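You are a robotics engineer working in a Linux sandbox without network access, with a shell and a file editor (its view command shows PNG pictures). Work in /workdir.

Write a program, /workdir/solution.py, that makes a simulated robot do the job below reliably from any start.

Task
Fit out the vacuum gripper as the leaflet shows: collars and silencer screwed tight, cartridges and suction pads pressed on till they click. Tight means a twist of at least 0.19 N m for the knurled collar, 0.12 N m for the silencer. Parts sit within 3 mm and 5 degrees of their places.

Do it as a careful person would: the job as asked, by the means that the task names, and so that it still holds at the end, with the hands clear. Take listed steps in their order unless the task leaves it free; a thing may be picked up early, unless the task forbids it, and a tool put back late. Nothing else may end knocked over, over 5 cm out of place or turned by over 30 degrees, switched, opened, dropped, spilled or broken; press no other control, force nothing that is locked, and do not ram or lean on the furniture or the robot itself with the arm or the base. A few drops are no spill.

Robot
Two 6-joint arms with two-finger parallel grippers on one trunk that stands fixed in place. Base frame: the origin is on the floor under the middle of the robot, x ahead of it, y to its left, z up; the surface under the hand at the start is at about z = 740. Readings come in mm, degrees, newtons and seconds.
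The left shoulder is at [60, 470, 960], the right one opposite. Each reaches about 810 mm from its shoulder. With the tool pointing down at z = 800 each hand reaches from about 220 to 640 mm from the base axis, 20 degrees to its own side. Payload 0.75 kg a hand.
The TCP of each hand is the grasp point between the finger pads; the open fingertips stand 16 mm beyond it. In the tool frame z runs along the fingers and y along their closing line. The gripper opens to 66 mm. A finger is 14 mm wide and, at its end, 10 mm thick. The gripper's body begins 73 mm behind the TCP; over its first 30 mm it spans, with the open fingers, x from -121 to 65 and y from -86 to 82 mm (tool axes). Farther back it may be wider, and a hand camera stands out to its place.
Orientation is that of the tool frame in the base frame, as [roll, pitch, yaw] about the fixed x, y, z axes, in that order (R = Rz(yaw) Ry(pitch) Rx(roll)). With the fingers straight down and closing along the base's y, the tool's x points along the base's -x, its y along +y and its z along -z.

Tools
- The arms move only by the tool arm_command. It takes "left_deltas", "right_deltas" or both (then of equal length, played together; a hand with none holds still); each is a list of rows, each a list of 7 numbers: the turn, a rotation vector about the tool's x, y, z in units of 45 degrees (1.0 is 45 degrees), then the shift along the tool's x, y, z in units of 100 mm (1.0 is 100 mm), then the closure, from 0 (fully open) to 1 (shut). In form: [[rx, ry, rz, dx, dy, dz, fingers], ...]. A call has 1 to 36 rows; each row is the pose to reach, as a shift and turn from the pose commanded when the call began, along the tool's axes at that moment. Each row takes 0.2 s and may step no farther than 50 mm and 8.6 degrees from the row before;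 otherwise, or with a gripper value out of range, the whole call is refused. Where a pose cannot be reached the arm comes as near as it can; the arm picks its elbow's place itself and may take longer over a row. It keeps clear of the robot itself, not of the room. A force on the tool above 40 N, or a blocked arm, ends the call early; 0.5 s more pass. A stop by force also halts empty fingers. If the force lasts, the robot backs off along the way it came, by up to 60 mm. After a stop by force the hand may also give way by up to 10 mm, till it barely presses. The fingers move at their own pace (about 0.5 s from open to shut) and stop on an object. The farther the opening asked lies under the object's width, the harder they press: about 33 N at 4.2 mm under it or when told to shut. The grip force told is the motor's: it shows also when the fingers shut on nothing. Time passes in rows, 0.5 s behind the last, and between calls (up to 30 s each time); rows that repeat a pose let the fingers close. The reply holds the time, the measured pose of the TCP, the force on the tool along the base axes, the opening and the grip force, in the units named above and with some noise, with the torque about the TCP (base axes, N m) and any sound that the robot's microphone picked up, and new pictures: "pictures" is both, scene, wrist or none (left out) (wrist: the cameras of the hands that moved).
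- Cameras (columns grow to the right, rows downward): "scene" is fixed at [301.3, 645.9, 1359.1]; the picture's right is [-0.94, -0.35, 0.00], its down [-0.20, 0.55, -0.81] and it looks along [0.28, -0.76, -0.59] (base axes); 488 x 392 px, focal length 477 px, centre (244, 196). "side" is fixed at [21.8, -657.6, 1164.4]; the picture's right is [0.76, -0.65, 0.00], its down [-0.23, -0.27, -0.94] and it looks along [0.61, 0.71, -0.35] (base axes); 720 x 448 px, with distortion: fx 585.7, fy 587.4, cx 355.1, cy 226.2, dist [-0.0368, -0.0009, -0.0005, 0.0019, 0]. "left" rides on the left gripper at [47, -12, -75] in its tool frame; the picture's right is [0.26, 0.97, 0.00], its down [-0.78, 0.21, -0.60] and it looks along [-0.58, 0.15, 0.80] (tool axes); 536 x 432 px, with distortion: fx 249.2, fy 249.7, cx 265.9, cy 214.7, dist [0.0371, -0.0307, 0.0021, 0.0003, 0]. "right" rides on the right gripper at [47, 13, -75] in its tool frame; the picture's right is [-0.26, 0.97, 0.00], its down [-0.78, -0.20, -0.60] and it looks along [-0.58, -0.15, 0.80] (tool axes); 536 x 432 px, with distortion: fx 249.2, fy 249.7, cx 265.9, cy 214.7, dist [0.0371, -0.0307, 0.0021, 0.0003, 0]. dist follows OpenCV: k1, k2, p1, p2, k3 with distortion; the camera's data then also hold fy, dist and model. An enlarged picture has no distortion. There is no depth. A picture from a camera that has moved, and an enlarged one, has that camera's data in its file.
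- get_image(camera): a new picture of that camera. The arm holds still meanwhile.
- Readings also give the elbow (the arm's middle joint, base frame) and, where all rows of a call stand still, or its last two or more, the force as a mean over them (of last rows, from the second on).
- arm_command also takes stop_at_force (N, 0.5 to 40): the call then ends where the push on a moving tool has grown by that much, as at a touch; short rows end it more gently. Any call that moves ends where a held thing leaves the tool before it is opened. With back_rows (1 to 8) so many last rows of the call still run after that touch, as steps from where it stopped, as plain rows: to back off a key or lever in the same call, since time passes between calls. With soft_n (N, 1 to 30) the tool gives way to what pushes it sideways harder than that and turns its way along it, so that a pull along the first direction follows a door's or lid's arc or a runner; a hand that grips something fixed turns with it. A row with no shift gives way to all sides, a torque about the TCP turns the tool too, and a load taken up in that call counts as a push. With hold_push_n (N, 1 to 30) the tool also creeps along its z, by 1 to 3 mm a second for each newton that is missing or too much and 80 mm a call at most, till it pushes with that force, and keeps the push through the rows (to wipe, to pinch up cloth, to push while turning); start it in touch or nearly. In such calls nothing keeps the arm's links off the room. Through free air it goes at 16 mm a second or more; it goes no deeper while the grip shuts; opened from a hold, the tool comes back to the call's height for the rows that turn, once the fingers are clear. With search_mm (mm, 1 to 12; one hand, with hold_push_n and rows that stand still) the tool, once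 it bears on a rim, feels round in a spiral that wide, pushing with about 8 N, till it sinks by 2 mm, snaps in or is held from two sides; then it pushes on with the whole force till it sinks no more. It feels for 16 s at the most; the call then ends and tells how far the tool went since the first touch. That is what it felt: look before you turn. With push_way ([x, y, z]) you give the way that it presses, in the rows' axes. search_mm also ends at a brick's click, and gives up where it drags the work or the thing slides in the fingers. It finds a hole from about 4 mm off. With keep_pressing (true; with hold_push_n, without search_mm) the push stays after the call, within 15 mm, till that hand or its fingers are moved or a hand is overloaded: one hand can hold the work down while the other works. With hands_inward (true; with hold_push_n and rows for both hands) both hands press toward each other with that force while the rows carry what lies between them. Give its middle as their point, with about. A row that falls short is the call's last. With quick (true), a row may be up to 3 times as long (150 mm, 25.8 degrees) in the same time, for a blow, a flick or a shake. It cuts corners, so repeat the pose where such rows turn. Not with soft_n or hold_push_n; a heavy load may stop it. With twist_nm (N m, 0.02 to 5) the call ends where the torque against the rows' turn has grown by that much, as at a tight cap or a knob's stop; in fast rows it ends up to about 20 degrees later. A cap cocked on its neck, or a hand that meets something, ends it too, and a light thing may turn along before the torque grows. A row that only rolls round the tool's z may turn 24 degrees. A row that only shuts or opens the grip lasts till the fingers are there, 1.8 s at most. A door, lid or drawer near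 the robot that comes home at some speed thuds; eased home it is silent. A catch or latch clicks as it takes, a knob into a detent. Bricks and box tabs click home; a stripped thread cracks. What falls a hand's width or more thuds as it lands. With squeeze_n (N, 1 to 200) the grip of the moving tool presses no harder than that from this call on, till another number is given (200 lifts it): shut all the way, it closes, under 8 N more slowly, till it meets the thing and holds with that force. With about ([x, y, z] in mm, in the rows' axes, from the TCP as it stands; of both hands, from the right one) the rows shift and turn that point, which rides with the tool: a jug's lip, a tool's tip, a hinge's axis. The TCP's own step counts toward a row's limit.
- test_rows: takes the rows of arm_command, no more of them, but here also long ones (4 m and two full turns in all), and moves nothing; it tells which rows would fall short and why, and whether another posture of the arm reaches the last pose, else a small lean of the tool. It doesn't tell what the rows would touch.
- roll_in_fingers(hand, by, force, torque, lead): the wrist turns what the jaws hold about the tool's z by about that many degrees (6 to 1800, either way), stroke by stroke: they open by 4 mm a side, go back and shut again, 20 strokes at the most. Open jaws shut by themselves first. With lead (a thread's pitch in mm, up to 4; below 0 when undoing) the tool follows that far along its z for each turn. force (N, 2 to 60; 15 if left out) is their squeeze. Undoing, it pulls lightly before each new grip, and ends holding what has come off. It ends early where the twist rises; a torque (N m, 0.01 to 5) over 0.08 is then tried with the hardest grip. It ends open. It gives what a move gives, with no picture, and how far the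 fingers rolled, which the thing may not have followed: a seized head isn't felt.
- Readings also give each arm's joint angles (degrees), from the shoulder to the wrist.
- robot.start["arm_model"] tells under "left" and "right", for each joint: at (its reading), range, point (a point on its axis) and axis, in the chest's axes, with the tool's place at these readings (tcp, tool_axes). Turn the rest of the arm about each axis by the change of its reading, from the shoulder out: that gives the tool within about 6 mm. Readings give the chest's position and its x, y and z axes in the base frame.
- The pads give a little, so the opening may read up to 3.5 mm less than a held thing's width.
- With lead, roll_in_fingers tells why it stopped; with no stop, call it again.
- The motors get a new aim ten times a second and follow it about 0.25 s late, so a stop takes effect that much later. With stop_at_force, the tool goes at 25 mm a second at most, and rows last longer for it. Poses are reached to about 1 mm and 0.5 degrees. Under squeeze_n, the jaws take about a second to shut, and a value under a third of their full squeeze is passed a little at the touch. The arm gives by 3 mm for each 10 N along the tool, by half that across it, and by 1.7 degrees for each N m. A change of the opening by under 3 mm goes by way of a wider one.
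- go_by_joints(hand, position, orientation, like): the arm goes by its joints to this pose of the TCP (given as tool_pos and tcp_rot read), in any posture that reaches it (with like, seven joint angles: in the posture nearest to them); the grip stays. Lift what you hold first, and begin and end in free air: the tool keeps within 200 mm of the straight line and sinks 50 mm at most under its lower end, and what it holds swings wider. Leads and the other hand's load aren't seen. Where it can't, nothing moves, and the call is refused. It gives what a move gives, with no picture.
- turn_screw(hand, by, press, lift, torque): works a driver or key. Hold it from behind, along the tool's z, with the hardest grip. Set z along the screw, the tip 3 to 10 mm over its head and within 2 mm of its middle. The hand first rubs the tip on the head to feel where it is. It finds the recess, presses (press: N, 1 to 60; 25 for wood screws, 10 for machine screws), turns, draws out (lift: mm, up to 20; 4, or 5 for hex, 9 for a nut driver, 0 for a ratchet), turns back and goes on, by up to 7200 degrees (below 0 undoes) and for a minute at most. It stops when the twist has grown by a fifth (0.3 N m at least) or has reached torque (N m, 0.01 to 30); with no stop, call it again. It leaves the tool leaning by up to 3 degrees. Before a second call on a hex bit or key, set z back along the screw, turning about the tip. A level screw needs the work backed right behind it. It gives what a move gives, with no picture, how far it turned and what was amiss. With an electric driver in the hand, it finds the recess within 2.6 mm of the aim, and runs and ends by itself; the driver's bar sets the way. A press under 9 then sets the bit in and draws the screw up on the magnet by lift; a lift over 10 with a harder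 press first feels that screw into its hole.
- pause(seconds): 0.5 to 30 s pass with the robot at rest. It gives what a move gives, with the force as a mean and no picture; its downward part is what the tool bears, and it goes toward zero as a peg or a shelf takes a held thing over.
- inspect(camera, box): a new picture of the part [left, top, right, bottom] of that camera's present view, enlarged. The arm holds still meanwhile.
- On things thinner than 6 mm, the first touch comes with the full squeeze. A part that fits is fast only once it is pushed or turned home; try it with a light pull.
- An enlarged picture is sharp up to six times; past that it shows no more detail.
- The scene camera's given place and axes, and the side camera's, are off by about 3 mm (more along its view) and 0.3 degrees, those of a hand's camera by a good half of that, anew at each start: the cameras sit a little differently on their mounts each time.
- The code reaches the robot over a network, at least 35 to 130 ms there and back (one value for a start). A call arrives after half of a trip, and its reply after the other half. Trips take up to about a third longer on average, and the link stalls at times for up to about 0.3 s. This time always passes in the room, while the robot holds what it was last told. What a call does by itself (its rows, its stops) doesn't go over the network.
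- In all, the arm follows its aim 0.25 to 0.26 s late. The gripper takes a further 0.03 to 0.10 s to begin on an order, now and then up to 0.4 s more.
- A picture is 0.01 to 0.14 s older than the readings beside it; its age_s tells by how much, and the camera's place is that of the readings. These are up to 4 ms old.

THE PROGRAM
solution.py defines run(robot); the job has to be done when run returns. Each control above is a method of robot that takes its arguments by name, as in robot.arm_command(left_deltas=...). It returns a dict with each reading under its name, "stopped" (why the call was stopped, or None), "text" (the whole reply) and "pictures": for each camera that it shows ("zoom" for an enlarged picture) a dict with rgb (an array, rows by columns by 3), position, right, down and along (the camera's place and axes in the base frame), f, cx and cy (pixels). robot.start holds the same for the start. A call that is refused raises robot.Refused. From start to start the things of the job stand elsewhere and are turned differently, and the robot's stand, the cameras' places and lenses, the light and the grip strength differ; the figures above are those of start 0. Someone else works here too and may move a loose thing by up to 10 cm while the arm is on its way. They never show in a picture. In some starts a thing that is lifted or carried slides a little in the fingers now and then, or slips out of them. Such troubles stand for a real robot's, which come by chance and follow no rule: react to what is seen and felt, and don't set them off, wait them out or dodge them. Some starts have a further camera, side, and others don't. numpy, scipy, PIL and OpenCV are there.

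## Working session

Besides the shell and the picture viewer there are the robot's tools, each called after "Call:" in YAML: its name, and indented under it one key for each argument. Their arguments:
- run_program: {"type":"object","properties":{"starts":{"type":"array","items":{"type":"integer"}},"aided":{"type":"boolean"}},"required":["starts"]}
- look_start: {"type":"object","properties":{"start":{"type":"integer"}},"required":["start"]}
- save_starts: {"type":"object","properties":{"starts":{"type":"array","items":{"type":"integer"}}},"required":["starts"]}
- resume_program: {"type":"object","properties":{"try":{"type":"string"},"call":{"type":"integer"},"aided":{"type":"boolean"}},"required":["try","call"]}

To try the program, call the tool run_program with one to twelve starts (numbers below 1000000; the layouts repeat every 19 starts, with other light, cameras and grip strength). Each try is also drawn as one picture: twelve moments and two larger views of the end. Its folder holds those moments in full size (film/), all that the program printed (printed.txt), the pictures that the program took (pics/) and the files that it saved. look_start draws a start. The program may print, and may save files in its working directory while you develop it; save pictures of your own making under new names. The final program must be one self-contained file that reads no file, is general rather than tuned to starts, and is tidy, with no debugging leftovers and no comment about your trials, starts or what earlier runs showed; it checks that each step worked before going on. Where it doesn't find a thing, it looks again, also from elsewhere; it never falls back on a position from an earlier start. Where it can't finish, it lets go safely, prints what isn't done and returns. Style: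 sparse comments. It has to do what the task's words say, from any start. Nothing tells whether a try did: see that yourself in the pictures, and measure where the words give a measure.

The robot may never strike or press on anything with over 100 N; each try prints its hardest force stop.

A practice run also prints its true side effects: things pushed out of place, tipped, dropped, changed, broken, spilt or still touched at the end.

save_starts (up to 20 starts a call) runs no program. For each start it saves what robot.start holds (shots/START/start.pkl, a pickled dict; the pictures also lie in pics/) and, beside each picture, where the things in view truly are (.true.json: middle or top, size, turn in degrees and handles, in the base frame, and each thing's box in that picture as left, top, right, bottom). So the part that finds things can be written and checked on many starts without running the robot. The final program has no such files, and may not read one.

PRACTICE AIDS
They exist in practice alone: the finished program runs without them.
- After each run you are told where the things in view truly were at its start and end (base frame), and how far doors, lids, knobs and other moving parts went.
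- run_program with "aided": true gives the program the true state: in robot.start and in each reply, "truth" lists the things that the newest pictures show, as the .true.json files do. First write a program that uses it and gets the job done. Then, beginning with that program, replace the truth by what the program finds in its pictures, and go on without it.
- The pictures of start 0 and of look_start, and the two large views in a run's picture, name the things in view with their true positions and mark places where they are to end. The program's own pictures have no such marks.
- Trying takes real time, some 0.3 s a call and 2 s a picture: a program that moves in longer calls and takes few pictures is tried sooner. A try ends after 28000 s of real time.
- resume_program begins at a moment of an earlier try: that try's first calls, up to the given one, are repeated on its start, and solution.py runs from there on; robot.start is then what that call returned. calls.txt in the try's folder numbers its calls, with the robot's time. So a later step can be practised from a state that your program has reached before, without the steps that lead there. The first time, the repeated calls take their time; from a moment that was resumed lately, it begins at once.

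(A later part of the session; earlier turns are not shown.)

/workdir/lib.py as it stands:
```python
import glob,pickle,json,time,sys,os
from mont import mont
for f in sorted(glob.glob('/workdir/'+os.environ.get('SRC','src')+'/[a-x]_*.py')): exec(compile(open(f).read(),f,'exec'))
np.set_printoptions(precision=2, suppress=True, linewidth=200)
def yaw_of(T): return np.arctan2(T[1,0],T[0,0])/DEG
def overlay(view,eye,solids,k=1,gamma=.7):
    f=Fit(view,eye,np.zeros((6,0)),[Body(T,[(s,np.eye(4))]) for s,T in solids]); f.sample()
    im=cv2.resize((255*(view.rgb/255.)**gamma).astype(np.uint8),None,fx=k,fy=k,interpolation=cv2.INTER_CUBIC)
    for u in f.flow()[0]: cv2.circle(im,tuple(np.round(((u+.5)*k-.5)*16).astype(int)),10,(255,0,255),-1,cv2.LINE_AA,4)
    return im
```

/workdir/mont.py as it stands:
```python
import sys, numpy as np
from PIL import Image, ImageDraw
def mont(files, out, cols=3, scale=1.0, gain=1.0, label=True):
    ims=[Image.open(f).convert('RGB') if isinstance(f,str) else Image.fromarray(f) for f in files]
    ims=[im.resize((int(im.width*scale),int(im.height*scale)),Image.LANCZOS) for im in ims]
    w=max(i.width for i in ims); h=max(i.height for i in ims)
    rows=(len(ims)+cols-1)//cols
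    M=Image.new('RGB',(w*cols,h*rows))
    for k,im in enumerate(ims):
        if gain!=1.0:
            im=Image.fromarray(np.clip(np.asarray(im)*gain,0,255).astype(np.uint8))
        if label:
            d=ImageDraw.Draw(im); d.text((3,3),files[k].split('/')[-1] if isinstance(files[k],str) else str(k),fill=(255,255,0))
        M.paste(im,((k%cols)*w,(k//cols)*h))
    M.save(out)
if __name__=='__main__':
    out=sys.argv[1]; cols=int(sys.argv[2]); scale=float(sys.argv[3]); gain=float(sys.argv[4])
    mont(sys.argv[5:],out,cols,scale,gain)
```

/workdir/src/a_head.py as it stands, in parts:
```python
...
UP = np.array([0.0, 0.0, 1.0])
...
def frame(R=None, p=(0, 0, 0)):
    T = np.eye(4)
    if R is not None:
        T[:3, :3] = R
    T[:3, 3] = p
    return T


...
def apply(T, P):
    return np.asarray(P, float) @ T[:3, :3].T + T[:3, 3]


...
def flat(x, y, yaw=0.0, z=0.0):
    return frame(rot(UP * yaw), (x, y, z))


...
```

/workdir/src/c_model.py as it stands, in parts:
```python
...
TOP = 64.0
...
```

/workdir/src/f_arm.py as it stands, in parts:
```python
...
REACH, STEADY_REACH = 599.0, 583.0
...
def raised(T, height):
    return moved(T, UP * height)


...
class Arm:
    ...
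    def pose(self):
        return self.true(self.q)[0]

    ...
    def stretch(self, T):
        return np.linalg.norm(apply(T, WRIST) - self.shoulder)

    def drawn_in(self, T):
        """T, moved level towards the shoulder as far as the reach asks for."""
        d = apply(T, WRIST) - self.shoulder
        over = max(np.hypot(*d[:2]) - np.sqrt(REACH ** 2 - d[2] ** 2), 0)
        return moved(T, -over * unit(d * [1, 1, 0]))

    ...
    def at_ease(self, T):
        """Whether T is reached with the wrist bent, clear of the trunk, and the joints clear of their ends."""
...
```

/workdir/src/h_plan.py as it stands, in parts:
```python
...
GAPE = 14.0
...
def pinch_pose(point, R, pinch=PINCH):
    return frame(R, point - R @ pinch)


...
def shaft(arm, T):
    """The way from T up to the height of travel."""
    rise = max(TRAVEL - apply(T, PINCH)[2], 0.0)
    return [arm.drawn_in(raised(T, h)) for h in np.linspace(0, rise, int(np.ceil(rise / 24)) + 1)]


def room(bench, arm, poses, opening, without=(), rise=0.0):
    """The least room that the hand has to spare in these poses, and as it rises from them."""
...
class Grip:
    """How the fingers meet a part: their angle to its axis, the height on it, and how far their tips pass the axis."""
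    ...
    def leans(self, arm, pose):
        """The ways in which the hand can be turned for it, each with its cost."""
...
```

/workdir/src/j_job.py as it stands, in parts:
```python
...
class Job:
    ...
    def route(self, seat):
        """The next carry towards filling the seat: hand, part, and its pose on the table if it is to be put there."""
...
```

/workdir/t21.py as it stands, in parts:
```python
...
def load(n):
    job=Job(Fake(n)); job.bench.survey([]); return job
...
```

Call:
run_program:
  starts: [17,21,24,31,19,20,22,23,26,29,34,35]
  aided: true

```text
start 17: the program ran to its end; ended at 1945 s after 1079 calls; force stops 0; side effects: none; picture: runs/023_start17/film.png
truly, at the start (base frame, mm): spacer sleeve middle [570.0, 211.0, 765.0], turned 81.0 degrees; spacer sleeve middle [561.0, 152.0, 765.0], turned 81.0 degrees; spacer sleeve middle [515.0, 220.0, 765.0], turned 81.0 degrees; spacer sleeve middle [506.0, 161.0, 765.0], turned 81.0 degrees; knurled collar middle [460.0, 229.0, 760.0], turned 81.0 degrees; large suction pad middle [597.0, -129.0, 772.0], turned 100.0 degrees; knurled collar middle [450.0, 169.0, 760.0], turned 81.0 degrees; large suction pad middle [536.0, -213.0, 772.0], turned 100.0 degrees; knurled collar middle [404.0, 237.0, 760.0], turned 81.0 degrees; small suction pad middle [609.0, -200.0, 772.0], turned 100.0 degrees; knurled collar middle [395.0, 178.0, 760.0], turned 81.0 degrees; small suction pad middle [524.0, -142.0, 772.0], turned 100.0 degrees; silencer middle [685.0, -151.0, 784.0], turned 100.0 degrees; ejector cartridge middle [677.0, -103.0, 771.0], turned 100.0 degrees; filter cartridge middle [694.0, -198.0, 768.0], turned 100.0 degrees; brown mailer right front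 ear middle [407.0, -775.0, 741.0], turned to -0.0 degrees (shut 90.0, open 0.0)
truly, at the end (base frame, mm): spacer sleeve middle [460.0, 108.0, 815.0], turned 73.0 degrees; spacer sleeve middle [460.0, -68.0, 815.0], turned 82.0 degrees; spacer sleeve middle [560.0, 108.0, 815.0], turned 75.0 degrees; spacer sleeve middle [560.0, -68.0, 815.0], turned 130.0 degrees; knurled collar middle [560.0, 108.0, 832.0], turned 66.0 degrees; large suction pad middle [460.0, 108.0, 858.0], turned 124.0 degrees; knurled collar middle [460.0, -68.0, 832.0], turned 47.0 degrees; large suction pad middle [560.0, 108.0, 858.0], turned -155.0 degrees; knurled collar middle [560.0, -68.0, 832.0], turned 20.0 degrees; small suction pad middle [560.0, -68.0, 858.0], turned 113.0 degrees; knurled collar middle [460.0, 108.0, 832.0], turned 52.0 degrees; small suction pad middle [460.0, -68.0, 858.0], turned 135.0 degrees; silencer middle [510.0, 20.0, 822.0], turned 124.0 degrees; ejector cartridge middle [672.0, -106.0, 771.0], turned 101.0 degrees; filter cartridge middle [510.0, -24.0, 806.0], turned 122.0 degrees; brown mailer front wall middle [405.0, -670.0, 741.0], turned to 0.0 degrees (shut 90.0, open 0.0)
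truly, parts that move: brown mailer right front ear turns from 90 (shut) to 0 (open) degrees: -0 at the start, -0 to -0 on the way, -0 at the end; brown mailer front wall turns from 90 (shut) to 0 (open) degrees: 0 at the start, 0 to 0 on the way, 0 at the end

start 21: the program ran to its end; ended at 1847 s after 1028 calls; force stops 0; side effects: none; picture: runs/023_start21/film.png
truly, at the start (base frame, mm): spacer sleeve middle [633.0, 230.0, 765.0], turned 69.0 degrees; spacer sleeve middle [612.0, 174.0, 765.0], turned 69.0 degrees; spacer sleeve middle [581.0, 250.0, 765.0], turned 69.0 degrees; spacer sleeve middle [559.0, 194.0, 765.0], turned 69.0 degrees; knurled collar middle [529.0, 270.0, 760.0], turned 69.0 degrees; large suction pad middle [567.0, -155.0, 772.0], turned 101.0 degrees; knurled collar middle [507.0, 214.0, 760.0], turned 69.0 degrees; large suction pad middle [509.0, -241.0, 772.0], turned 101.0 degrees; knurled collar middle [476.0, 290.0, 760.0], turned 69.0 degrees; small suction pad middle [581.0, -226.0, 772.0], turned 101.0 degrees; knurled collar middle [455.0, 234.0, 760.0], turned 69.0 degrees; small suction pad middle [494.0, -170.0, 772.0], turned 101.0 degrees; silencer middle [656.0, -174.0, 784.0], turned 101.0 degrees; ejector cartridge middle [647.0, -127.0, 771.0], turned 101.0 degrees; filter cartridge middle [666.0, -221.0, 768.0], turned 101.0 degrees; pad board middle [578.0, -190.0, 753.0], turned -79.0 degrees
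truly, at the end (base frame, mm): spacer sleeve middle [559.0, -68.0, 815.0], turned 32.0 degrees; spacer sleeve middle [459.0, -68.0, 815.0], turned 56.0 degrees; spacer sleeve middle [460.0, 108.0, 815.0], turned 89.0 degrees; spacer sleeve middle [560.0, 109.0, 815.0], turned 63.0 degrees; knurled collar middle [560.0, -68.0, 832.0], turned 3.0 degrees; large suction pad middle [461.0, 108.0, 858.0], turned 172.0 degrees; knurled collar middle [460.0, -68.0, 832.0], turned 4.0 degrees; large suction pad middle [561.0, 108.0, 858.0], turned -172.0 degrees; knurled collar middle [460.0, 108.0, 832.0], turned 38.0 degrees; small suction pad middle [460.0, -68.0, 858.0], turned 123.0 degrees; knurled collar middle [560.0, 108.0, 832.0], turned 52.0 degrees; small suction pad middle [560.0, -68.0, 858.0], turned 93.0 degrees; silencer middle [510.0, 20.0, 822.0], turned 114.0 degrees; ejector cartridge middle [510.0, 64.0, 809.0], turned 114.0 degrees; filter cartridge middle [510.0, -24.0, 806.0], turned 124.0 degrees; brown mailer front wall middle [406.0, -670.0, 741.0], turned to 0.0 degrees (shut 90.0, open 0.0)
truly, parts that move: brown mailer front wall turns from 90 (shut) to 0 (open) degrees: 0 at the start, 0 to 0 on the way, 0 at the end

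start 24: the program ran to its end; ended at 1951 s after 1117 calls; force stops 0; side effects: none; picture: runs/023_start24/film.png
truly, at the start (base frame, mm): spacer sleeve middle [576.0, 223.0, 765.0], turned 88.0 degrees; spacer sleeve middle [574.0, 163.0, 765.0], turned 88.0 degrees; spacer sleeve middle [520.0, 225.0, 765.0], turned 88.0 degrees; spacer sleeve middle [518.0, 165.0, 765.0], turned 88.0 degrees; knurled collar middle [464.0, 227.0, 760.0], turned 88.0 degrees; large suction pad middle [585.0, -208.0, 772.0], turned 88.0 degrees; knurled collar middle [462.0, 167.0, 760.0], turned 88.0 degrees; large suction pad middle [508.0, -277.0, 772.0], turned 88.0 degrees; knurled collar middle [408.0, 228.0, 760.0], turned 88.0 degrees; small suction pad middle [582.0, -280.0, 772.0], turned 88.0 degrees; knurled collar middle [406.0, 169.0, 760.0], turned 88.0 degrees; small suction pad middle [511.0, -205.0, 772.0], turned 88.0 degrees; silencer middle [668.0, -247.0, 784.0], turned 88.0 degrees; ejector cartridge middle [670.0, -199.0, 771.0], turned 88.0 degrees; filter cartridge middle [666.0, -295.0, 768.0], turned 88.0 degrees; brown mailer front wall middle [406.0, -670.0, 741.0], turned to 0.0 degrees (shut 90.0, open 0.0)
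truly, at the end (base frame, mm): spacer sleeve middle [460.0, 108.0, 815.0], turned 70.0 degrees; spacer sleeve middle [460.0, -68.0, 815.0], turned 65.0 degrees; spacer sleeve middle [560.0, 108.0, 815.0], turned 84.0 degrees; spacer sleeve middle [560.0, -68.0, 815.0], turned 150.0 degrees; knurled collar middle [560.0, -68.0, 832.0], turned 17.0 degrees; large suction pad middle [460.0, 108.0, 858.0], turned 152.0 degrees; knurled collar middle [460.0, -68.0, 832.0], turned 92.0 degrees; large suction pad middle [560.0, 108.0, 858.0], turned 177.0 degrees; knurled collar middle [460.0, 108.0, 832.0], turned 63.0 degrees; small suction pad middle [460.0, -68.0, 858.0], turned 115.0 degrees; knurled collar middle [560.0, 108.0, 832.0], turned 54.0 degrees; small suction pad middle [560.0, -68.0, 858.0], turned 96.0 degrees; silencer middle [510.0, 20.0, 822.0], turned 117.0 degrees; ejector cartridge middle [511.0, 64.0, 809.0], turned 130.0 degrees; filter cartridge middle [510.0, -24.0, 806.0], turned 119.0 degrees; brown mailer front wall middle [406.0, -670.0, 741.0], turned to 0.0 degrees (shut 90.0, open 0.0)
truly, parts that move: brown mailer front wall turns from 90 (shut) to 0 (open) degrees: 0 at the start, 0 to 0 on the way, 0 at the end

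start 31: the program ran to its end; ended at 1831 s after 1082 calls; force stops 0; side effects: none; picture: runs/023_start31/film.png
truly, at the start (base frame, mm): spacer sleeve middle [546.0, 281.0, 765.0], turned 69.0 degrees; spacer sleeve middle [525.0, 225.0, 765.0], turned 69.0 degrees; spacer sleeve middle [493.0, 301.0, 765.0], turned 69.0 degrees; spacer sleeve middle [472.0, 244.0, 765.0], turned 69.0 degrees; knurled collar middle [441.0, 320.0, 760.0], turned 69.0 degrees; large suction pad middle [514.0, -95.0, 772.0], turned 67.0 degrees; knurled collar middle [420.0, 264.0, 760.0], turned 69.0 degrees; large suction pad middle [418.0, -133.0, 772.0], turned 67.0 degrees; knurled collar middle [388.0, 340.0, 760.0], turned 69.0 degrees; small suction pad middle [486.0, -162.0, 772.0], turned 67.0 degrees; knurled collar middle [367.0, 284.0, 760.0], turned 69.0 degrees; small suction pad middle [445.0, -67.0, 772.0], turned 67.0 degrees; silencer middle [577.0, -161.0, 784.0], turned 67.0 degrees; ejector cartridge middle [596.0, -116.0, 771.0], turned 67.0 degrees; filter cartridge middle [559.0, -205.0, 768.0], turned 67.0 degrees; sleeve board middle [457.0, 282.0, 750.0], turned -111.0 degrees
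truly, at the end (base frame, mm): spacer sleeve middle [360.0, 208.0, 815.0], turned 48.0 degrees; spacer sleeve middle [460.0, 208.0, 815.0], turned 64.0 degrees; spacer sleeve middle [460.0, 32.0, 815.0], turned 67.0 degrees; spacer sleeve middle [360.0, 32.0, 815.0], turned 126.0 degrees; knurled collar middle [360.0, 208.0, 832.0], turned 39.0 degrees; large suction pad middle [360.0, 208.0, 858.0], turned 138.0 degrees; knurled collar middle [360.0, 32.0, 832.0], turned 78.0 degrees; large suction pad middle [460.0, 208.0, 858.0], turned 130.0 degrees; knurled collar middle [460.0, 208.0, 832.0], turned 43.0 degrees; small suction pad middle [461.0, 32.0, 858.0], turned 83.0 degrees; knurled collar middle [460.0, 32.0, 832.0], turned 52.0 degrees; small suction pad middle [361.0, 33.0, 858.0], turned 78.0 degrees; silencer middle [410.0, 120.0, 822.0], turned 96.0 degrees; ejector cartridge middle [411.0, 163.0, 809.0], turned 70.0 degrees; filter cartridge middle [410.0, 76.0, 806.0], turned 96.0 degrees; brown mailer right front ear middle [307.0, -675.0, 741.0], turned to -0.0 degrees (shut 90.0, open 0.0)
truly, parts that move: brown mailer right front ear turns from 90 (shut) to 0 (open) degrees: -0 at the start, -0 to -0 on the way, -0 at the end

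start 19: the program ran to its end; ended at 1944 s after 1081 calls; force stops 0; side effects: none; picture: runs/023_start19/film.png
truly, at the start (base frame, mm): spacer sleeve middle [654.0, 229.0, 765.0], turned 86.0 degrees; spacer sleeve middle [649.0, 169.0, 765.0], turned 86.0 degrees; spacer sleeve middle [598.0, 233.0, 765.0], turned 86.0 degrees; spacer sleeve middle [594.0, 173.0, 765.0], turned 86.0 degrees; knurled collar middle [542.0, 237.0, 760.0], turned 86.0 degrees; large suction pad middle [536.0, -201.0, 772.0], turned 79.0 degrees; knurled collar middle [538.0, 177.0, 760.0], turned 86.0 degrees; large suction pad middle [450.0, -257.0, 772.0], turned 79.0 degrees; knurled collar middle [486.0, 241.0, 760.0], turned 86.0 degrees; small suction pad middle [522.0, -272.0, 772.0], turned 79.0 degrees; knurled collar middle [482.0, 181.0, 760.0], turned 86.0 degrees; small suction pad middle [464.0, -186.0, 772.0], turned 79.0 degrees; silencer middle [612.0, -253.0, 784.0], turned 79.0 degrees; ejector cartridge middle [621.0, -206.0, 771.0], turned 79.0 degrees; filter cartridge middle [602.0, -300.0, 768.0], turned 79.0 degrees; pad board middle [533.0, -237.0, 753.0], turned -101.0 degrees
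truly, at the end (base frame, mm): spacer sleeve middle [560.0, -68.0, 815.0], turned 58.0 degrees; spacer sleeve middle [460.0, -68.0, 815.0], turned 73.0 degrees; spacer sleeve middle [560.0, 108.0, 815.0], turned 73.0 degrees; spacer sleeve middle [460.0, 108.0, 815.0], turned 98.0 degrees; knurled collar middle [560.0, -68.0, 832.0], turned 20.0 degrees; large suction pad middle [460.0, 108.0, 858.0], turned 152.0 degrees; knurled collar middle [460.0, -68.0, 832.0], turned 49.0 degrees; large suction pad middle [560.0, 108.0, 858.0], turned 172.0 degrees; knurled collar middle [460.0, 108.0, 832.0], turned 59.0 degrees; small suction pad middle [560.0, -68.0, 858.0], turned 95.0 degrees; knurled collar middle [560.0, 108.0, 832.0], turned 65.0 degrees; small suction pad middle [460.0, -68.0, 858.0], turned 89.0 degrees; silencer middle [510.0, 20.0, 822.0], turned 105.0 degrees; ejector cartridge middle [510.0, 64.0, 809.0], turned 121.0 degrees; filter cartridge middle [510.0, -24.0, 806.0], turned 103.0 degrees; brown mailer front wall middle [405.0, -670.0, 741.0], turned to 0.0 degrees (shut 90.0, open 0.0)
truly, parts that move: brown mailer front wall turns from 90 (shut) to 0 (open) degrees: 0 at the start, 0 to 0 on the way, 0 at the end

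start 20: the program ran to its end; ended at 1619 s after 907 calls; force stops 0; side effects: none; picture: runs/023_start20/film.png
truly, at the start (base frame, mm): spacer sleeve middle [592.0, 151.0, 765.0], turned 58.0 degrees; spacer sleeve middle [560.0, 100.0, 765.0], turned 58.0 degrees; spacer sleeve middle [544.0, 180.0, 765.0], turned 58.0 degrees; spacer sleeve middle [512.0, 130.0, 765.0], turned 58.0 degrees; knurled collar middle [497.0, 210.0, 760.0], turned 58.0 degrees; large suction pad middle [494.0, -101.0, 772.0], turned 100.0 degrees; knurled collar middle [465.0, 159.0, 760.0], turned 58.0 degrees; large suction pad middle [434.0, -185.0, 772.0], turned 100.0 degrees; knurled collar middle [449.0, 240.0, 760.0], turned 58.0 degrees; small suction pad middle [507.0, -172.0, 772.0], turned 100.0 degrees; knurled collar middle [417.0, 189.0, 760.0], turned 58.0 degrees; small suction pad middle [421.0, -114.0, 772.0], turned 100.0 degrees; silencer middle [583.0, -122.0, 784.0], turned 100.0 degrees; ejector cartridge middle [575.0, -75.0, 771.0], turned 100.0 degrees; filter cartridge middle [592.0, -169.0, 768.0], turned 100.0 degrees; sleeve board middle [504.0, 170.0, 750.0], turned -122.0 degrees
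truly, at the end (base frame, mm): spacer sleeve middle [460.0, -68.0, 815.0], turned 35.0 degrees; spacer sleeve middle [360.0, -68.0, 815.0], turned 34.0 degrees; spacer sleeve middle [460.0, 108.0, 815.0], turned 46.0 degrees; spacer sleeve middle [360.0, 109.0, 815.0], turned -31.0 degrees; knurled collar middle [360.0, 108.0, 832.0], turned -13.0 degrees; large suction pad middle [360.0, 108.0, 858.0], turned 75.0 degrees; knurled collar middle [460.0, -68.0, 832.0], turned 50.0 degrees; large suction pad middle [460.0, 108.0, 858.0], turned 148.0 degrees; knurled collar middle [460.0, 108.0, 832.0], turned 35.0 degrees; small suction pad middle [460.0, -68.0, 858.0], turned 112.0 degrees; knurled collar middle [360.0, -68.0, 832.0], turned 25.0 degrees; small suction pad middle [360.0, -68.0, 858.0], turned 68.0 degrees; silencer middle [410.0, 20.0, 822.0], turned 107.0 degrees; ejector cartridge middle [410.0, 65.0, 809.0], turned 140.0 degrees; filter cartridge middle [410.0, -23.0, 806.0], turned 123.0 degrees; brown mailer front wall middle [306.0, -670.0, 741.0], turned to 0.0 degrees (shut 90.0, open 0.0)
truly, parts that move: brown mailer front wall turns from 90 (shut) to 0 (open) degrees: 0 at the start, 0 to 0 on the way, 0 at the end

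start 22: the program ran to its end; ended at 1967 s after 1127 calls; force stops 0; side effects: none; picture: runs/023_start22/film.png
truly, at the start (base frame, mm): spacer sleeve middle [584.0, 284.0, 765.0], turned 89.0 degrees; spacer sleeve middle [583.0, 224.0, 765.0], turned 89.0 degrees; spacer sleeve middle [528.0, 284.0, 765.0], turned 89.0 degrees; spacer sleeve middle [527.0, 224.0, 765.0], turned 89.0 degrees; knurled collar middle [472.0, 285.0, 760.0], turned 89.0 degrees; large suction pad middle [607.0, -165.0, 772.0], turned 59.0 degrees; knurled collar middle [471.0, 225.0, 760.0], turned 89.0 degrees; large suction pad middle [506.0, -189.0, 772.0], turned 59.0 degrees; knurled collar middle [416.0, 285.0, 760.0], turned 89.0 degrees; small suction pad middle [569.0, -227.0, 772.0], turned 59.0 degrees; knurled collar middle [415.0, 225.0, 760.0], turned 89.0 degrees; small suction pad middle [543.0, -127.0, 772.0], turned 59.0 degrees; silencer middle [660.0, -240.0, 784.0], turned 59.0 degrees; ejector cartridge middle [685.0, -199.0, 771.0], turned 59.0 degrees; filter cartridge middle [635.0, -281.0, 768.0], turned 59.0 degrees; brown mailer front wall middle [405.0, -670.0, 741.0], turned to 0.0 degrees (shut 90.0, open 0.0)
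truly, at the end (base frame, mm): spacer sleeve middle [560.0, -68.0, 815.0], turned -1.0 degrees; spacer sleeve middle [460.0, -68.0, 815.0], turned 61.0 degrees; spacer sleeve middle [460.0, 108.0, 815.0], turned 68.0 degrees; spacer sleeve middle [560.0, 108.0, 815.0], turned 78.0 degrees; knurled collar middle [560.0, 108.0, 832.0], turned 49.0 degrees; large suction pad middle [460.0, 108.0, 858.0], turned 62.0 degrees; knurled collar middle [460.0, -68.0, 832.0], turned 3.0 degrees; large suction pad middle [559.0, 108.0, 858.0], turned 163.0 degrees; knurled collar middle [560.0, -68.0, 832.0], turned 20.0 degrees; small suction pad middle [560.0, -68.0, 858.0], turned 73.0 degrees; knurled collar middle [460.0, 108.0, 832.0], turned 70.0 degrees; small suction pad middle [460.0, -68.0, 858.0], turned 44.0 degrees; silencer middle [510.0, 20.0, 822.0], turned 91.0 degrees; ejector cartridge middle [510.0, 64.0, 809.0], turned 87.0 degrees; filter cartridge middle [510.0, -24.0, 806.0], turned 84.0 degrees; brown mailer front wall middle [405.0, -670.0, 741.0], turned to 0.0 degrees (shut 90.0, open 0.0)
truly, parts that move: brown mailer front wall turns from 90 (shut) to 0 (open) degrees: 0 at the start, 0 to 0 on the way, 0 at the end

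start 23: the program ran to its end; ended at 1745 s after 1010 calls; force stops 0; side effects: none; picture: runs/023_start23/film.png
truly, at the start (base frame, mm): spacer sleeve middle [460.0, 162.0, 765.0], turned 94.0 degrees; spacer sleeve middle [465.0, 103.0, 765.0], turned 94.0 degrees; spacer sleeve middle [405.0, 159.0, 765.0], turned 94.0 degrees; spacer sleeve middle [409.0, 99.0, 765.0], turned 94.0 degrees; knurled collar middle [349.0, 155.0, 760.0], turned 94.0 degrees; large suction pad middle [435.0, -283.0, 772.0], turned 80.0 degrees; knurled collar middle [353.0, 95.0, 760.0], turned 94.0 degrees; large suction pad middle [350.0, -341.0, 772.0], turned 80.0 degrees; knurled collar middle [293.0, 151.0, 760.0], turned 94.0 degrees; small suction pad middle [422.0, -354.0, 772.0], turned 80.0 degrees; knurled collar middle [297.0, 91.0, 760.0], turned 94.0 degrees; small suction pad middle [362.0, -270.0, 772.0], turned 80.0 degrees; silencer middle [511.0, -333.0, 784.0], turned 80.0 degrees; ejector cartridge middle [520.0, -286.0, 771.0], turned 80.0 degrees; filter cartridge middle [503.0, -380.0, 768.0], turned 80.0 degrees; sleeve board middle [379.0, 127.0, 750.0], turned -86.0 degrees
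truly, at the end (base frame, mm): spacer sleeve middle [460.0, -168.0, 815.0], turned 13.0 degrees; spacer sleeve middle [360.0, -169.0, 815.0], turned 19.0 degrees; spacer sleeve middle [360.0, 9.0, 815.0], turned 78.0 degrees; spacer sleeve middle [460.0, 8.0, 815.0], turned 91.0 degrees; knurled collar middle [360.0, -168.0, 832.0], turned 83.0 degrees; large suction pad middle [459.0, 7.0, 859.0], turned 104.0 degrees; knurled collar middle [460.0, -168.0, 832.0], turned 48.0 degrees; large suction pad middle [361.0, 8.0, 858.0], turned 114.0 degrees; knurled collar middle [360.0, 8.0, 832.0], turned 81.0 degrees; small suction pad middle [361.0, -168.0, 858.0], turned 108.0 degrees; knurled collar middle [460.0, 8.0, 832.0], turned 97.0 degrees; small suction pad middle [460.0, -168.0, 858.0], turned 84.0 degrees; silencer middle [410.0, -80.0, 822.0], turned 117.0 degrees; ejector cartridge middle [411.0, -35.0, 809.0], turned 110.0 degrees; filter cartridge middle [410.0, -124.0, 806.0], turned 126.0 degrees; brown mailer left front ear middle [307.0, -665.0, 741.0], turned to -0.0 degrees (shut 90.0, open 0.0)
truly, parts that move: brown mailer left front ear turns from 90 (shut) to 0 (open) degrees: -0 at the start, -0 to -0 on the way, -0 at the end

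start 26: the program ran to its end; ended at 1589 s after 954 calls; force stops 0; side effects: none; picture: runs/023_start26/film.png
truly, at the start (base frame, mm): spacer sleeve middle [515.0, 130.0, 765.0], turned 61.0 degrees; spacer sleeve middle [486.0, 77.0, 765.0], turned 61.0 degrees; spacer sleeve middle [466.0, 157.0, 765.0], turned 61.0 degrees; spacer sleeve middle [437.0, 105.0, 765.0], turned 61.0 degrees; knurled collar middle [417.0, 184.0, 760.0], turned 61.0 degrees; large suction pad middle [429.0, -185.0, 772.0], turned 107.0 degrees; knurled collar middle [388.0, 132.0, 760.0], turned 61.0 degrees; large suction pad middle [379.0, -276.0, 772.0], turned 107.0 degrees; knurled collar middle [368.0, 211.0, 760.0], turned 61.0 degrees; small suction pad middle [450.0, -254.0, 772.0], turned 107.0 degrees; knurled collar middle [339.0, 159.0, 760.0], turned 61.0 degrees; small suction pad middle [358.0, -207.0, 772.0], turned 107.0 degrees; silencer middle [519.0, -195.0, 784.0], turned 107.0 degrees; ejector cartridge middle [505.0, -149.0, 771.0], turned 107.0 degrees; filter cartridge middle [533.0, -241.0, 768.0], turned 107.0 degrees; pad board middle [443.0, -219.0, 753.0], turned -73.0 degrees
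truly, at the end (base frame, mm): spacer sleeve middle [310.0, 58.0, 815.0], turned 51.0 degrees; spacer sleeve middle [310.0, -118.0, 815.0], turned 93.0 degrees; spacer sleeve middle [410.0, 58.0, 815.0], turned 53.0 degrees; spacer sleeve middle [410.0, -118.0, 815.0], turned 25.0 degrees; knurled collar middle [410.0, -118.0, 832.0], turned -1.0 degrees; large suction pad middle [410.0, 58.0, 858.0], turned 114.0 degrees; knurled collar middle [310.0, -118.0, 832.0], turned 19.0 degrees; large suction pad middle [310.0, 59.0, 858.0], turned 140.0 degrees; knurled collar middle [310.0, 58.0, 832.0], turned 35.0 degrees; small suction pad middle [410.0, -118.0, 858.0], turned 123.0 degrees; knurled collar middle [410.0, 58.0, 832.0], turned 51.0 degrees; small suction pad middle [310.0, -118.0, 858.0], turned 132.0 degrees; silencer middle [360.0, -30.0, 822.0], turned 137.0 degrees; ejector cartridge middle [360.0, 14.0, 809.0], turned 129.0 degrees; filter cartridge middle [360.0, -74.0, 807.0], turned 146.0 degrees; brown mailer front wall middle [255.0, -720.0, 741.0], turned to 0.0 degrees (shut 90.0, open 0.0)
truly, parts that move: brown mailer front wall turns from 90 (shut) to 0 (open) degrees: 0 at the start, 0 to 0 on the way, 0 at the end; brown mailer left front ear turns from 90 (shut) to 0 (open) degrees: -0 at the start, -0 to -0 on the way, -0 at the end

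start 29: the program ran to its end; ended at 2043 s after 1162 calls; force stops 0; side effects: none; picture: runs/023_start29/film.png
truly, at the start (base frame, mm): spacer sleeve middle [675.0, 238.0, 765.0], turned 70.0 degrees; spacer sleeve middle [654.0, 182.0, 765.0], turned 70.0 degrees; spacer sleeve middle [623.0, 257.0, 765.0], turned 70.0 degrees; spacer sleeve middle [602.0, 201.0, 765.0], turned 70.0 degrees; knurled collar middle [570.0, 277.0, 760.0], turned 70.0 degrees; large suction pad middle [521.0, -210.0, 772.0], turned 92.0 degrees; knurled collar middle [549.0, 221.0, 760.0], turned 70.0 degrees; large suction pad middle [449.0, -284.0, 772.0], turned 92.0 degrees; knurled collar middle [518.0, 296.0, 760.0], turned 70.0 degrees; small suction pad middle [523.0, -282.0, 772.0], turned 92.0 degrees; knurled collar middle [497.0, 240.0, 760.0], turned 70.0 degrees; small suction pad middle [447.0, -212.0, 772.0], turned 92.0 degrees; silencer middle [606.0, -243.0, 784.0], turned 92.0 degrees; ejector cartridge middle [604.0, -195.0, 771.0], turned 92.0 degrees; filter cartridge middle [607.0, -291.0, 768.0], turned 92.0 degrees; pad board middle [526.0, -246.0, 753.0], turned -88.0 degrees
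truly, at the end (base frame, mm): spacer sleeve middle [560.0, -68.0, 815.0], turned 30.0 degrees; spacer sleeve middle [460.0, -68.0, 815.0], turned 27.0 degrees; spacer sleeve middle [560.0, 108.0, 815.0], turned 54.0 degrees; spacer sleeve middle [460.0, 108.0, 815.0], turned 54.0 degrees; knurled collar middle [560.0, 108.0, 832.0], turned 28.0 degrees; large suction pad middle [460.0, 108.0, 858.0], turned 169.0 degrees; knurled collar middle [460.0, -68.0, 832.0], turned 5.0 degrees; large suction pad middle [560.0, 108.0, 858.0], turned 180.0 degrees; knurled collar middle [560.0, -68.0, 832.0], turned -4.0 degrees; small suction pad middle [560.0, -68.0, 858.0], turned 110.0 degrees; knurled collar middle [460.0, 108.0, 832.0], turned 44.0 degrees; small suction pad middle [460.0, -68.0, 858.0], turned 103.0 degrees; silencer middle [510.0, 20.0, 822.0], turned 115.0 degrees; ejector cartridge middle [510.0, 64.0, 809.0], turned 140.0 degrees; filter cartridge middle [510.0, -24.0, 806.0], turned 120.0 degrees; brown mailer front wall middle [405.0, -670.0, 741.0], turned to 0.0 degrees (shut 90.0, open 0.0)
truly, parts that move: brown mailer front wall turns from 90 (shut) to 0 (open) degrees: 0 at the start, 0 to 0 on the way, 0 at the end

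start 34: the program ran to its end; ended at 1506 s after 845 calls; force stops 0; side effects: none; picture: runs/023_start34/film.png
truly, at the start (base frame, mm): spacer sleeve middle [455.0, 96.0, 765.0], turned 92.0 degrees; spacer sleeve middle [457.0, 36.0, 765.0], turned 92.0 degrees; spacer sleeve middle [399.0, 94.0, 765.0], turned 92.0 degrees; spacer sleeve middle [401.0, 34.0, 765.0], turned 92.0 degrees; knurled collar middle [343.0, 92.0, 760.0], turned 92.0 degrees; large suction pad middle [417.0, -293.0, 772.0], turned 112.0 degrees; knurled collar middle [345.0, 32.0, 760.0], turned 92.0 degrees; large suction pad middle [376.0, -388.0, 772.0], turned 112.0 degrees; knurled collar middle [287.0, 90.0, 760.0], turned 92.0 degrees; small suction pad middle [445.0, -360.0, 772.0], turned 112.0 degrees; knurled collar middle [289.0, 30.0, 760.0], turned 92.0 degrees; small suction pad middle [349.0, -322.0, 772.0], turned 112.0 degrees; silencer middle [509.0, -295.0, 784.0], turned 112.0 degrees; ejector cartridge middle [491.0, -250.0, 771.0], turned 112.0 degrees; filter cartridge middle [527.0, -339.0, 768.0], turned 112.0 degrees; pad board middle [435.0, -325.0, 753.0], turned -68.0 degrees
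truly, at the end (base frame, mm): spacer sleeve middle [310.0, -218.0, 815.0], turned 39.0 degrees; spacer sleeve middle [410.0, -219.0, 815.0], turned 80.0 degrees; spacer sleeve middle [310.0, -42.0, 815.0], turned 66.0 degrees; spacer sleeve middle [410.0, -42.0, 815.0], turned 69.0 degrees; knurled collar middle [310.0, -42.0, 832.0], turned 53.0 degrees; large suction pad middle [310.0, -42.0, 858.0], turned 105.0 degrees; knurled collar middle [410.0, -218.0, 832.0], turned 1.0 degrees; large suction pad middle [410.0, -42.0, 858.0], turned 148.0 degrees; knurled collar middle [310.0, -218.0, 832.0], turned 59.0 degrees; small suction pad middle [310.0, -218.0, 858.0], turned 141.0 degrees; knurled collar middle [410.0, -42.0, 832.0], turned 63.0 degrees; small suction pad middle [410.0, -218.0, 858.0], turned 121.0 degrees; silencer middle [360.0, -130.0, 822.0], turned 147.0 degrees; ejector cartridge middle [361.0, -85.0, 810.0], turned 137.0 degrees; filter cartridge middle [360.0, -174.0, 807.0], turned 154.0 degrees; brown mailer left front ear middle [257.0, -715.0, 741.0], turned to -0.0 degrees (shut 90.0, open 0.0)
truly, parts that move: brown mailer left front ear turns from 90 (shut) to 0 (open) degrees: -0 at the start, -0 to -0 on the way, -0 at the end

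start 35: the program ran to its end; ended at 1726 s after 1011 calls; force stops 0; side effects: none; picture: runs/023_start35/film.png
truly, at the start (base frame, mm): spacer sleeve middle [582.0, 257.0, 765.0], turned 69.0 degrees; spacer sleeve middle [560.0, 201.0, 765.0], turned 69.0 degrees; spacer sleeve middle [529.0, 277.0, 765.0], turned 69.0 degrees; spacer sleeve middle [508.0, 221.0, 765.0], turned 69.0 degrees; knurled collar middle [477.0, 297.0, 760.0], turned 69.0 degrees; large suction pad middle [526.0, -101.0, 772.0], turned 62.0 degrees; knurled collar middle [455.0, 241.0, 760.0], turned 69.0 degrees; large suction pad middle [427.0, -130.0, 772.0], turned 62.0 degrees; knurled collar middle [425.0, 318.0, 760.0], turned 69.0 degrees; small suction pad middle [492.0, -165.0, 772.0], turned 62.0 degrees; knurled collar middle [403.0, 262.0, 760.0], turned 69.0 degrees; small suction pad middle [460.0, -66.0, 772.0], turned 62.0 degrees; silencer middle [584.0, -172.0, 784.0], turned 62.0 degrees; ejector cartridge middle [606.0, -129.0, 771.0], turned 62.0 degrees; filter cartridge middle [561.0, -214.0, 768.0], turned 62.0 degrees; pad board middle [513.0, -134.0, 753.0], turned -118.0 degrees
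truly, at the end (base frame, mm): spacer sleeve middle [410.0, 158.0, 815.0], turned 48.0 degrees; spacer sleeve middle [410.0, -18.0, 815.0], turned 102.0 degrees; spacer sleeve middle [510.0, 158.0, 815.0], turned 49.0 degrees; spacer sleeve middle [510.0, -18.0, 815.0], turned 62.0 degrees; knurled collar middle [510.0, -18.0, 832.0], turned 7.0 degrees; large suction pad middle [410.0, 158.0, 858.0], turned 127.0 degrees; knurled collar middle [410.0, -18.0, 832.0], turned 46.0 degrees; large suction pad middle [510.0, 158.0, 859.0], turned 137.0 degrees; knurled collar middle [410.0, 158.0, 832.0], turned 37.0 degrees; small suction pad middle [510.0, -19.0, 858.0], turned 73.0 degrees; knurled collar middle [510.0, 158.0, 832.0], turned 56.0 degrees; small suction pad middle [411.0, -18.0, 858.0], turned 29.0 degrees; silencer middle [460.0, 70.0, 822.0], turned 90.0 degrees; ejector cartridge middle [460.0, 114.0, 809.0], turned 69.0 degrees; filter cartridge middle [460.0, 26.0, 806.0], turned 87.0 degrees; brown mailer right front ear middle [357.0, -725.0, 741.0], turned to -0.0 degrees (shut 90.0, open 0.0)
truly, parts that move: brown mailer right front ear turns from 90 (shut) to 0 (open) degrees: -0 at the start, -0 to -0 on the way, -0 at the end
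```

```bash
cd /workdir; cp -r src src_023; for d in runs/023_*; do echo "== $d"; grep -E "TROUBLE|SEARCH|found|END|thud|done False|Traceback|not done" $d/out.txt | cut -c1-200; done; sed -n '/===== ejector/,/===== filter/p' runs/023_start17/out.txt | cut -c1-200 | head -40
```

```text
== runs/023_start17
#94 t207 TROUBLE no way to bring a ejector ['fetch', 'route']
#99 t219 TROUBLE no way to bring a ejector ['fetch', 'route']
#101 t226 TROUBLE no way to bring a ejector ['fetch', 'route']
#103 t235 TROUBLE no way to bring a ejector ['fetch', 'route']
#105 t243 TROUBLE no way to bring a ejector ['fetch', 'route']
#107 t251 TROUBLE no way to bring a ejector ['fetch', 'route']
#109 t260 TROUBLE no way to bring a ejector ['fetch', 'route']
#111 t268 TROUBLE no way to bring a ejector ['fetch', 'route']
#113 t277 TROUBLE no way to bring a ejector ['fetch', 'route']
#115 t286 TROUBLE no way to bring a ejector ['fetch', 'route']
#115 t286 done False
#266 t523 TROUBLE the sleeve is not where it was ['fetch', 'grasp', 'see']
#275 t537 SEARCH sleeve [402.4  14.4 740. ]
#280 t552   found [414.3  70.5 740. ] [0. 0. 1.] None [([460.0, 108.0, 815.0], 0), ([561.0, 152.0, 765.0], 0), ([560.0, 108.0, 815.0], 0), ([414.0, 73.0, 751.0], 0), ([483.0, 195.0, 750.0], 0)]
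#698 t1350 TROUBLE stopped in row 3 (left hand): the held thing left the tool; the commanded pose is now the measured one ['deliver', 'insert', 'bring', 'travel', 'drive', 'play']
#706 t1362 SEARCH collar [450.1 167.7 803.1]
#711 t1375   found [448.1 167.8 754. ] [0. 0. 1.] sleeve board [([560.0, 108.0, 832.0], 0), ([448.0, 170.0, 760.0], 0), ([560.0, -68.0, 832.0], 0), ([460.0, 108.0, 832.0], 0)]
not done: ejector at (0, 44)
#1079 t1945 END [('large', 3)]
== runs/023_start19
#470 t846 TROUBLE stopped in row 9 (left hand): the held thing left the tool; the commanded pose is now the measured one ['deliver', 'insert', 'bring', 'travel', 'drive', 'play']
#474 t853 SEARCH collar [488.9 248.9 919.5]
#481 t874   found [496.9 253.1 754. ] [0. 0. 1.] None [([540.0, 238.0, 760.0], 0), ([536.0, 178.0, 760.0], 0), ([491.0, 246.0, 764.0], 23), ([560.0, 108.0, 832.0], 0)]
#1081 t1944 END [('large', 3), ('large', 3)]
== runs/023_start20
#907 t1619 END [('large', 3)]
== runs/023_start21
#1028 t1847 END [('large', 4), ('large', 4)]
== runs/023_start22
#393 t688 TROUBLE stopped in row 3 (left hand): the held thing left the tool; the commanded pose is now the measured one ['deliver', 'insert', 'bring', 'travel', 'drive', 'play']
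#401 t699 SEARCH collar [478.6 290.1 795.9]
#406 t715   found [476.3 290.4 754. ] [0. 0. 1.] sleeve board [([470.0, 286.0, 760.0], 0), ([469.0, 226.0, 760.0], 0), ([414.0, 286.0, 760.0], 0), ([414.0, 226.0, 760.0], 0)]
#1127 t1967 END [('large', 3)]
== runs/023_start23
#1010 t1745 END [('large', 4), ('small', 3), ('eject', 3)]
== runs/023_start24
#1117 t1951 END [('eject', 3)]
== runs/023_start26
#954 t1589 END [('large', 3)]
== runs/023_start29
#98 t221 TROUBLE the silencer is not seen in its place ['tighten', 'check']
#105 t233 SEARCH silencer [513.5  15.1 796.3]
#112 t259   found [513.5  15.1 796. ] [0. 0. 1.] frame [([510.0, 20.0, 822.0], 0)]
#131 t292 TROUBLE the silencer is not seen in its place ['tighten', 'check']
#138 t303 SEARCH silencer [513.5  15.1 796.8]
#145 t329   found [513.5  15.1 796. ] [0. 0. 1.] frame [([510.0, 20.0, 822.0], 0)]
#170 t364 TROUBLE the silencer is not seen in its place ['tighten', 'check']
#177 t375 SEARCH silencer [513.5  15.1 797. ]
#184 t399   found [513.5  15.1 796. ] [0. 0. 1.] frame [([510.0, 20.0, 822.0], 0)]
#1162 t2043 END []
== runs/023_start31
#127 t280 TROUBLE the ejector is not where it was ['fetch', 'grasp', 'pinch', 'see']
#136 t295 SEARCH ejector [323.5 -26.4 740. ]
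#141 t312   found [278.3  11.8 740. ] [0. 0. 1.] None [([288.0, 10.0, 761.0], 0)]
#1082 t1831 END [('small', 3), ('small', 4), ('eject', 3)]
== runs/023_start34
#845 t1506 END [('eject', 3)]
== runs/023_start35
#1011 t1726 END [('small', 3), ('small', 3)]
#94 t207 ===== ejector (0, 44)
#94 t207 TROUBLE no way to bring a ejector ['fetch', 'route']
#97 t216   lift 2 calls [-0.3 -0.4 34.3] o 39.8
#99 t219 TROUBLE no way to bring a ejector ['fetch', 'route']
#101 t226 TROUBLE no way to bring a ejector ['fetch', 'route']
#103 t235 TROUBLE no way to bring a ejector ['fetch', 'route']
#105 t243 TROUBLE no way to bring a ejector ['fetch', 'route']
#107 t251 TROUBLE no way to bring a ejector ['fetch', 'route']
#109 t260 TROUBLE no way to bring a ejector ['fetch', 'route']
#111 t268 TROUBLE no way to bring a ejector ['fetch', 'route']
#113 t277 TROUBLE no way to bring a ejector ['fetch', 'route']
#115 t286 TROUBLE no way to bring a ejector ['fetch', 'route']
#115 t286 done False
#118 t301 ===== filter (0, -44)
```

```bash
cd /workdir && sed -n '1,/===== ejector/p' runs/023_start17/out.txt | grep -vE "roll|lower" | cut -c1-200 | head -40; sed -n '/===== filter/,/===== sleeve/p' runs/023_start17/out.txt | cut -c1-200 | head; cat > t55.py <<'E'
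from t21 import *
n=int(sys.argv[1]); job=load(n); b=job.bench; h=job.hands[1]
print(b.frame.pose[:3,3],[x.pose[:3,3] for x in b.boards],h.shoulder)
sil=[t for t in b.things if t.kind=='silencer'][0]; sil.base=b.frame; sil.place=flat(0,0,0,TOP-8)
part=[t for t in b.things if t.kind=='ejector'][0]; pose=part.pose; print(pose[:3,3])
for tilt in range(30,62,3):
    s=''
    for effort,R in Grip(tilt,24).leans(h,pose)[:9]:
        point=apply(pose,UP*24); T=pinch_pose(point,R); st=max(h.stretch(T),h.stretch(raised(T,25)))
        if st>REACH+10: s+=' | -'; continue
        sp=room(b,h,[T,h.drawn_in(raised(T,48))],20.6+GAPE,[part],48)
        s+=' | st%.0f sp%.1f %d%d'%(st,sp,h.at_ease(T),h.at_ease(shaft(h,T)[-1]))
    print(tilt,s)
try: print(job.route(job.seats[1]))
except Trouble as e: print(e)
E
python3 t55.py 17
```

```text
#4 t27 mount 0.80 [ 46.4 -11.4 -77.2]
#5 t28 mount 0.65 [ 45.1  10.6 -72.4]
#7 t36  look 0.72 n893 [-2.7  4.5 -2.4] [-0.3 -2.8 -0.4] frame 0.74 sleeve board 0.70 pad board 0.68
#9 t40  look 0.70 n1336 [-1.  -0.1  1. ] [ 0.1 -0.  -0.2] frame 0.66 sleeve board 0.57 pad board 0.59
#12 t53  look 0.76 n1105 [ 2.3  0.9 -0.3] [-0.9  1.9  1.4] frame 0.75 sleeve board 0.93 pad board 0.70
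#14 t57  look 0.75 n1220 [0.7 0.2 0.4] [-0.3  0.1 -0. ] frame 0.79 pad board 0.66
#14 t57 ===== silencer (0, 0)
#14 t57 route 2.0s right False
#17 t74  look 0.68 n215 [-0.6 -1.5  1.5] [-0.  -0.3  0. ] silencer 0.47 pad board 0.83
#17 t74 PICK right silencer [ 684.8 -153.1  758. ] tilt 39  
#19 t76  look 0.67 n255 [-0.5 -0.1  0.2] [-0.2  0.1 -0.1] silencer 0.61 pad board 0.78
#25 t82   held o 18.6 [-0.9  0.  -1.8]
#30 t87   lift 5 calls [ 0.7 -0.7 27.1] o 18.6
#30 t87 INSERT silencer (0, 0) tilt 39
#32 t92  look 0.71 n572 [ 1.   1.6 -1. ] [0.1 0.1 0.2] frame 0.68 sleeve board 0.78 pad board 0.79
#32 t92   grip 0.73 n62 [-0.5 -0.2 -0.3] [-0.7 -0.7] o 18.6 true silencer [508.0, 21.0, 873.0] d[-0.4  2.1  0.5] yaw 121.0 tilt 1
#34 t94  look 0.67 n481 [ 0.3 -0.9 -0.1] [ 0.   0.  -0.1] frame 0.67 sleeve board 0.55 pad board 0.77
#34 t94   grip 0.73 n61 [-0.1 -0.1  0.1] [-0.1 -0.3] o 18.6 true silencer [510.0, 19.0, 842.0] d[-0.8  1.7 -0.4] yaw 121.0 tilt 1
#41 t102   sink 2 calls [ 1.2  0.  -3.8] F 7.9
#42 t102  look 0.64 n386 [-0.3  0.5  0.7] [ 0.1 -0.1  0.1] frame 0.65 sleeve board 0.50 pad board 0.79
#42 t102   grip 0.75 n61 [-0.   0.1  0.1] [-0.1 -0.8] o 18.2 true silencer [510.0, 20.0, 827.0] d[-0.7  1.6  0.4] yaw 121.0 tilt 0
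#42 t102   entered True [ 1.1  0.7 -3.4]
#42 t102   sink 0 calls [ 1.1  0.7 -0.4] F 8.0
#45 t108  look 0.67 n632 [-0.1  0.6 -0.1] [-0.2  0.1 -0. ] silencer 0.49 frame 0.67 sleeve board 0.70 pad board 0.77
#45 t108   gauge 0.53 n79 z-3.4 lean [ 0. -0.] home -8 true silencer [510.0, 20.0, 827.0] d[0.2 2.1 0.4] yaw 121.0 tilt 0
#46 t116 SCREW left
#48 t124  look 0.71 n899 [-0.7 -0.6  0.4] [-0.1 -0.3 -0.1] silencer 0.51 frame 0.76 pad board 0.66
#50 t126  look 0.65 n785 [-0.4  0.2 -0.8] [ 0.   0.2 -0. ] silencer 0.60 frame 0.74 pad board 0.55
#50 t126   gauge 0.64 n82 z-3.4 lean [-0.1  0.3] home -8 true silencer [510.0, 20.0, 827.0] d[0.2 2.  0.4] yaw 121.0 tilt 0
#92 t204 screwed True tilt 16
#94 t207  look 0.69 n840 [ 0.4  0.9 -0. ] [-0.1 -0.   0. ] silencer 0.57 frame 0.74 pad board 0.66
#94 t207   gauge 0.63 n82 z-7.5 lean [-0.2  0.2] home -8 true silencer [510.0, 20.0, 822.0] d[ 0.3  2.  -0.5] yaw 124.0 tilt 0
#94 t207 done True
#94 t207 ===== ejector (0, 44)
#118 t301 ===== filter (0, -44)
#118 t301 route 2.7s right False
#120 t311  look 0.70 n181 [-0.2 -1.2  0.3] [-0. -0.  0.] filter 0.66 pad board 0.78
#120 t311 PICK right filter [ 693.2 -201.3  750. ] tilt 33  
#122 t314  look 0.64 n216 [ 0.8 -0.8 -0.2] [0.2 0.  0.1] filter 0.58 pad board 0.69
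#124 t316   lower 2 calls [-0.6  0.4  1.7] F 2.4
#136 t328   lower 12 calls [ 0.5 -0.5  3.5] F -4.1
#137 t328   held o 19.4 [-2.1 -0.  -2.9]
#141 t332   lift 4 calls [-1.1  0.4 20.6] o 19.4
#141 t332 INSERT filter (0, -44) tilt 33
[509.8  17.9 740. ] [array([480.61, 191.42, 740.  ]), array([ 605.87, -167.16,  740.  ])] [  59.1 -469.1  960.1]
[ 676.5  -106.21  750.  ]
30  | - | - | - | - | - | - | - | - | -
33  | st601 sp-7.5 01 | st604 sp4.0 01 | st604 sp4.0 01 | - | - | - | - | - | -
36  | st592 sp-9.7 11 | st595 sp3.8 01 | st595 sp-0.7 01 | st606 sp3.8 01 | st606 sp-5.7 01 | - | - | - | -
39  | st582 sp-9.7 11 | st586 sp3.1 11 | st586 sp-6.5 11 | st598 sp1.6 01 | st598 sp-6.8 01 | - | - | - | -
42  | st574 sp-10.6 11 | st578 sp-0.4 11 | st578 sp-10.2 11 | st590 sp-3.9 01 | st590 sp-7.5 01 | - | - | - | -
45  | st566 sp-9.8 11 | st570 sp-3.1 11 | st570 sp-11.5 11 | st584 sp-9.4 11 | st584 sp-10.3 11 | - | - | - | -
48  | st559 sp-10.6 01 | st563 sp-5.9 11 | st563 sp-11.3 11 | st577 sp-0.3 11 | st577 sp-11.9 11 | st604 sp-14.9 01 | st604 sp-19.8 01 | - | -
51  | st552 sp-10.6 01 | st557 sp-8.1 01 | st557 sp-12.4 01 | st572 sp-3.2 11 | st572 sp-11.9 11 | st600 sp-1.1 01 | st600 sp-22.4 01 | - | -
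54  | st546 sp-10.6 01 | st551 sp-9.4 01 | st551 sp-11.8 01 | st567 sp-6.3 11 | st567 sp-11.9 11 | st597 sp-2.4 01 | st597 sp-23.6 01 | - | -
57  | st540 sp-10.6 00 | st545 sp-11.6 01 | st545 sp-12.5 01 | st562 sp-1.1 11 | st562 sp-11.9 11 | st593 sp-3.8 01 | st593 sp-23.7 01 | - | -
60  | st535 sp-14.8 00 | st541 sp-1.3 01 | st541 sp-14.8 01 | st558 sp-6.9 11 | st558 sp-14.1 11 | st591 sp-7.1 01 | st591 sp-23.8 01 | - | -
(<lib.Hand object at 0x7f9829ded1d0>, <lib.Thing object at 0x7f982a10f4d0>, array([[  1.  ,   0.  ,   0.  , 399.8 ],
       [  0.  ,   1.  ,   0.  ,   2.91],
       [  0.  ,   0.  ,   1.  , 740.  ],
       [  0.  ,   0.  ,   0.  ,   1.  ]]))
```

```bash
cd /workdir && ls shots/0; cat > t56.py <<'E'
from t21 import *
import pickle
out={}
for n in map(int,sys.argv[2:]):
    job=load(n); b=job.bench
    out[n]=[t.place for t in (b.frame,b.leaflet,*b.boards)]
pickle.dump(out,open('v/lay%s.pkl'%sys.argv[1],'wb'))
E
(python3 t56.py 0 0 1 2 3 4 5 6 7 8 9 &) ; python3 t56.py 1 10 11 12 13 14 15 16 17 18; sleep 15; python3 - <<'E'
from lib import *
L={**pickle.load(open('v/lay0.pkl','rb')),**pickle.load(open('v/lay1.pkl','rb'))}
pickle.dump(L,open('v/layouts.pkl','wb'))
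for n in sorted(L):
    f,l,s,p=L[n]; print(n,f[:2,3].round(),'%.0f'%yaw_of(f),'leaf',(l[:2,3]-f[:2,3]).round(),'%.0f'%yaw_of(l),'sleeve',(s[:2,3]-f[:2,3]).round(),'%.0f'%yaw_of(s),'pad',(p[:2,3]-f[:2,3]).round(),'%.0f'%yaw_of(p))
E
```

```text
pics
start.pklTraceback (most recent call last):
  File "<stdin>", line 2, in <module>
FileNotFoundError: [Errno 2] No such file or directory: 'v/lay0.pkl'
```

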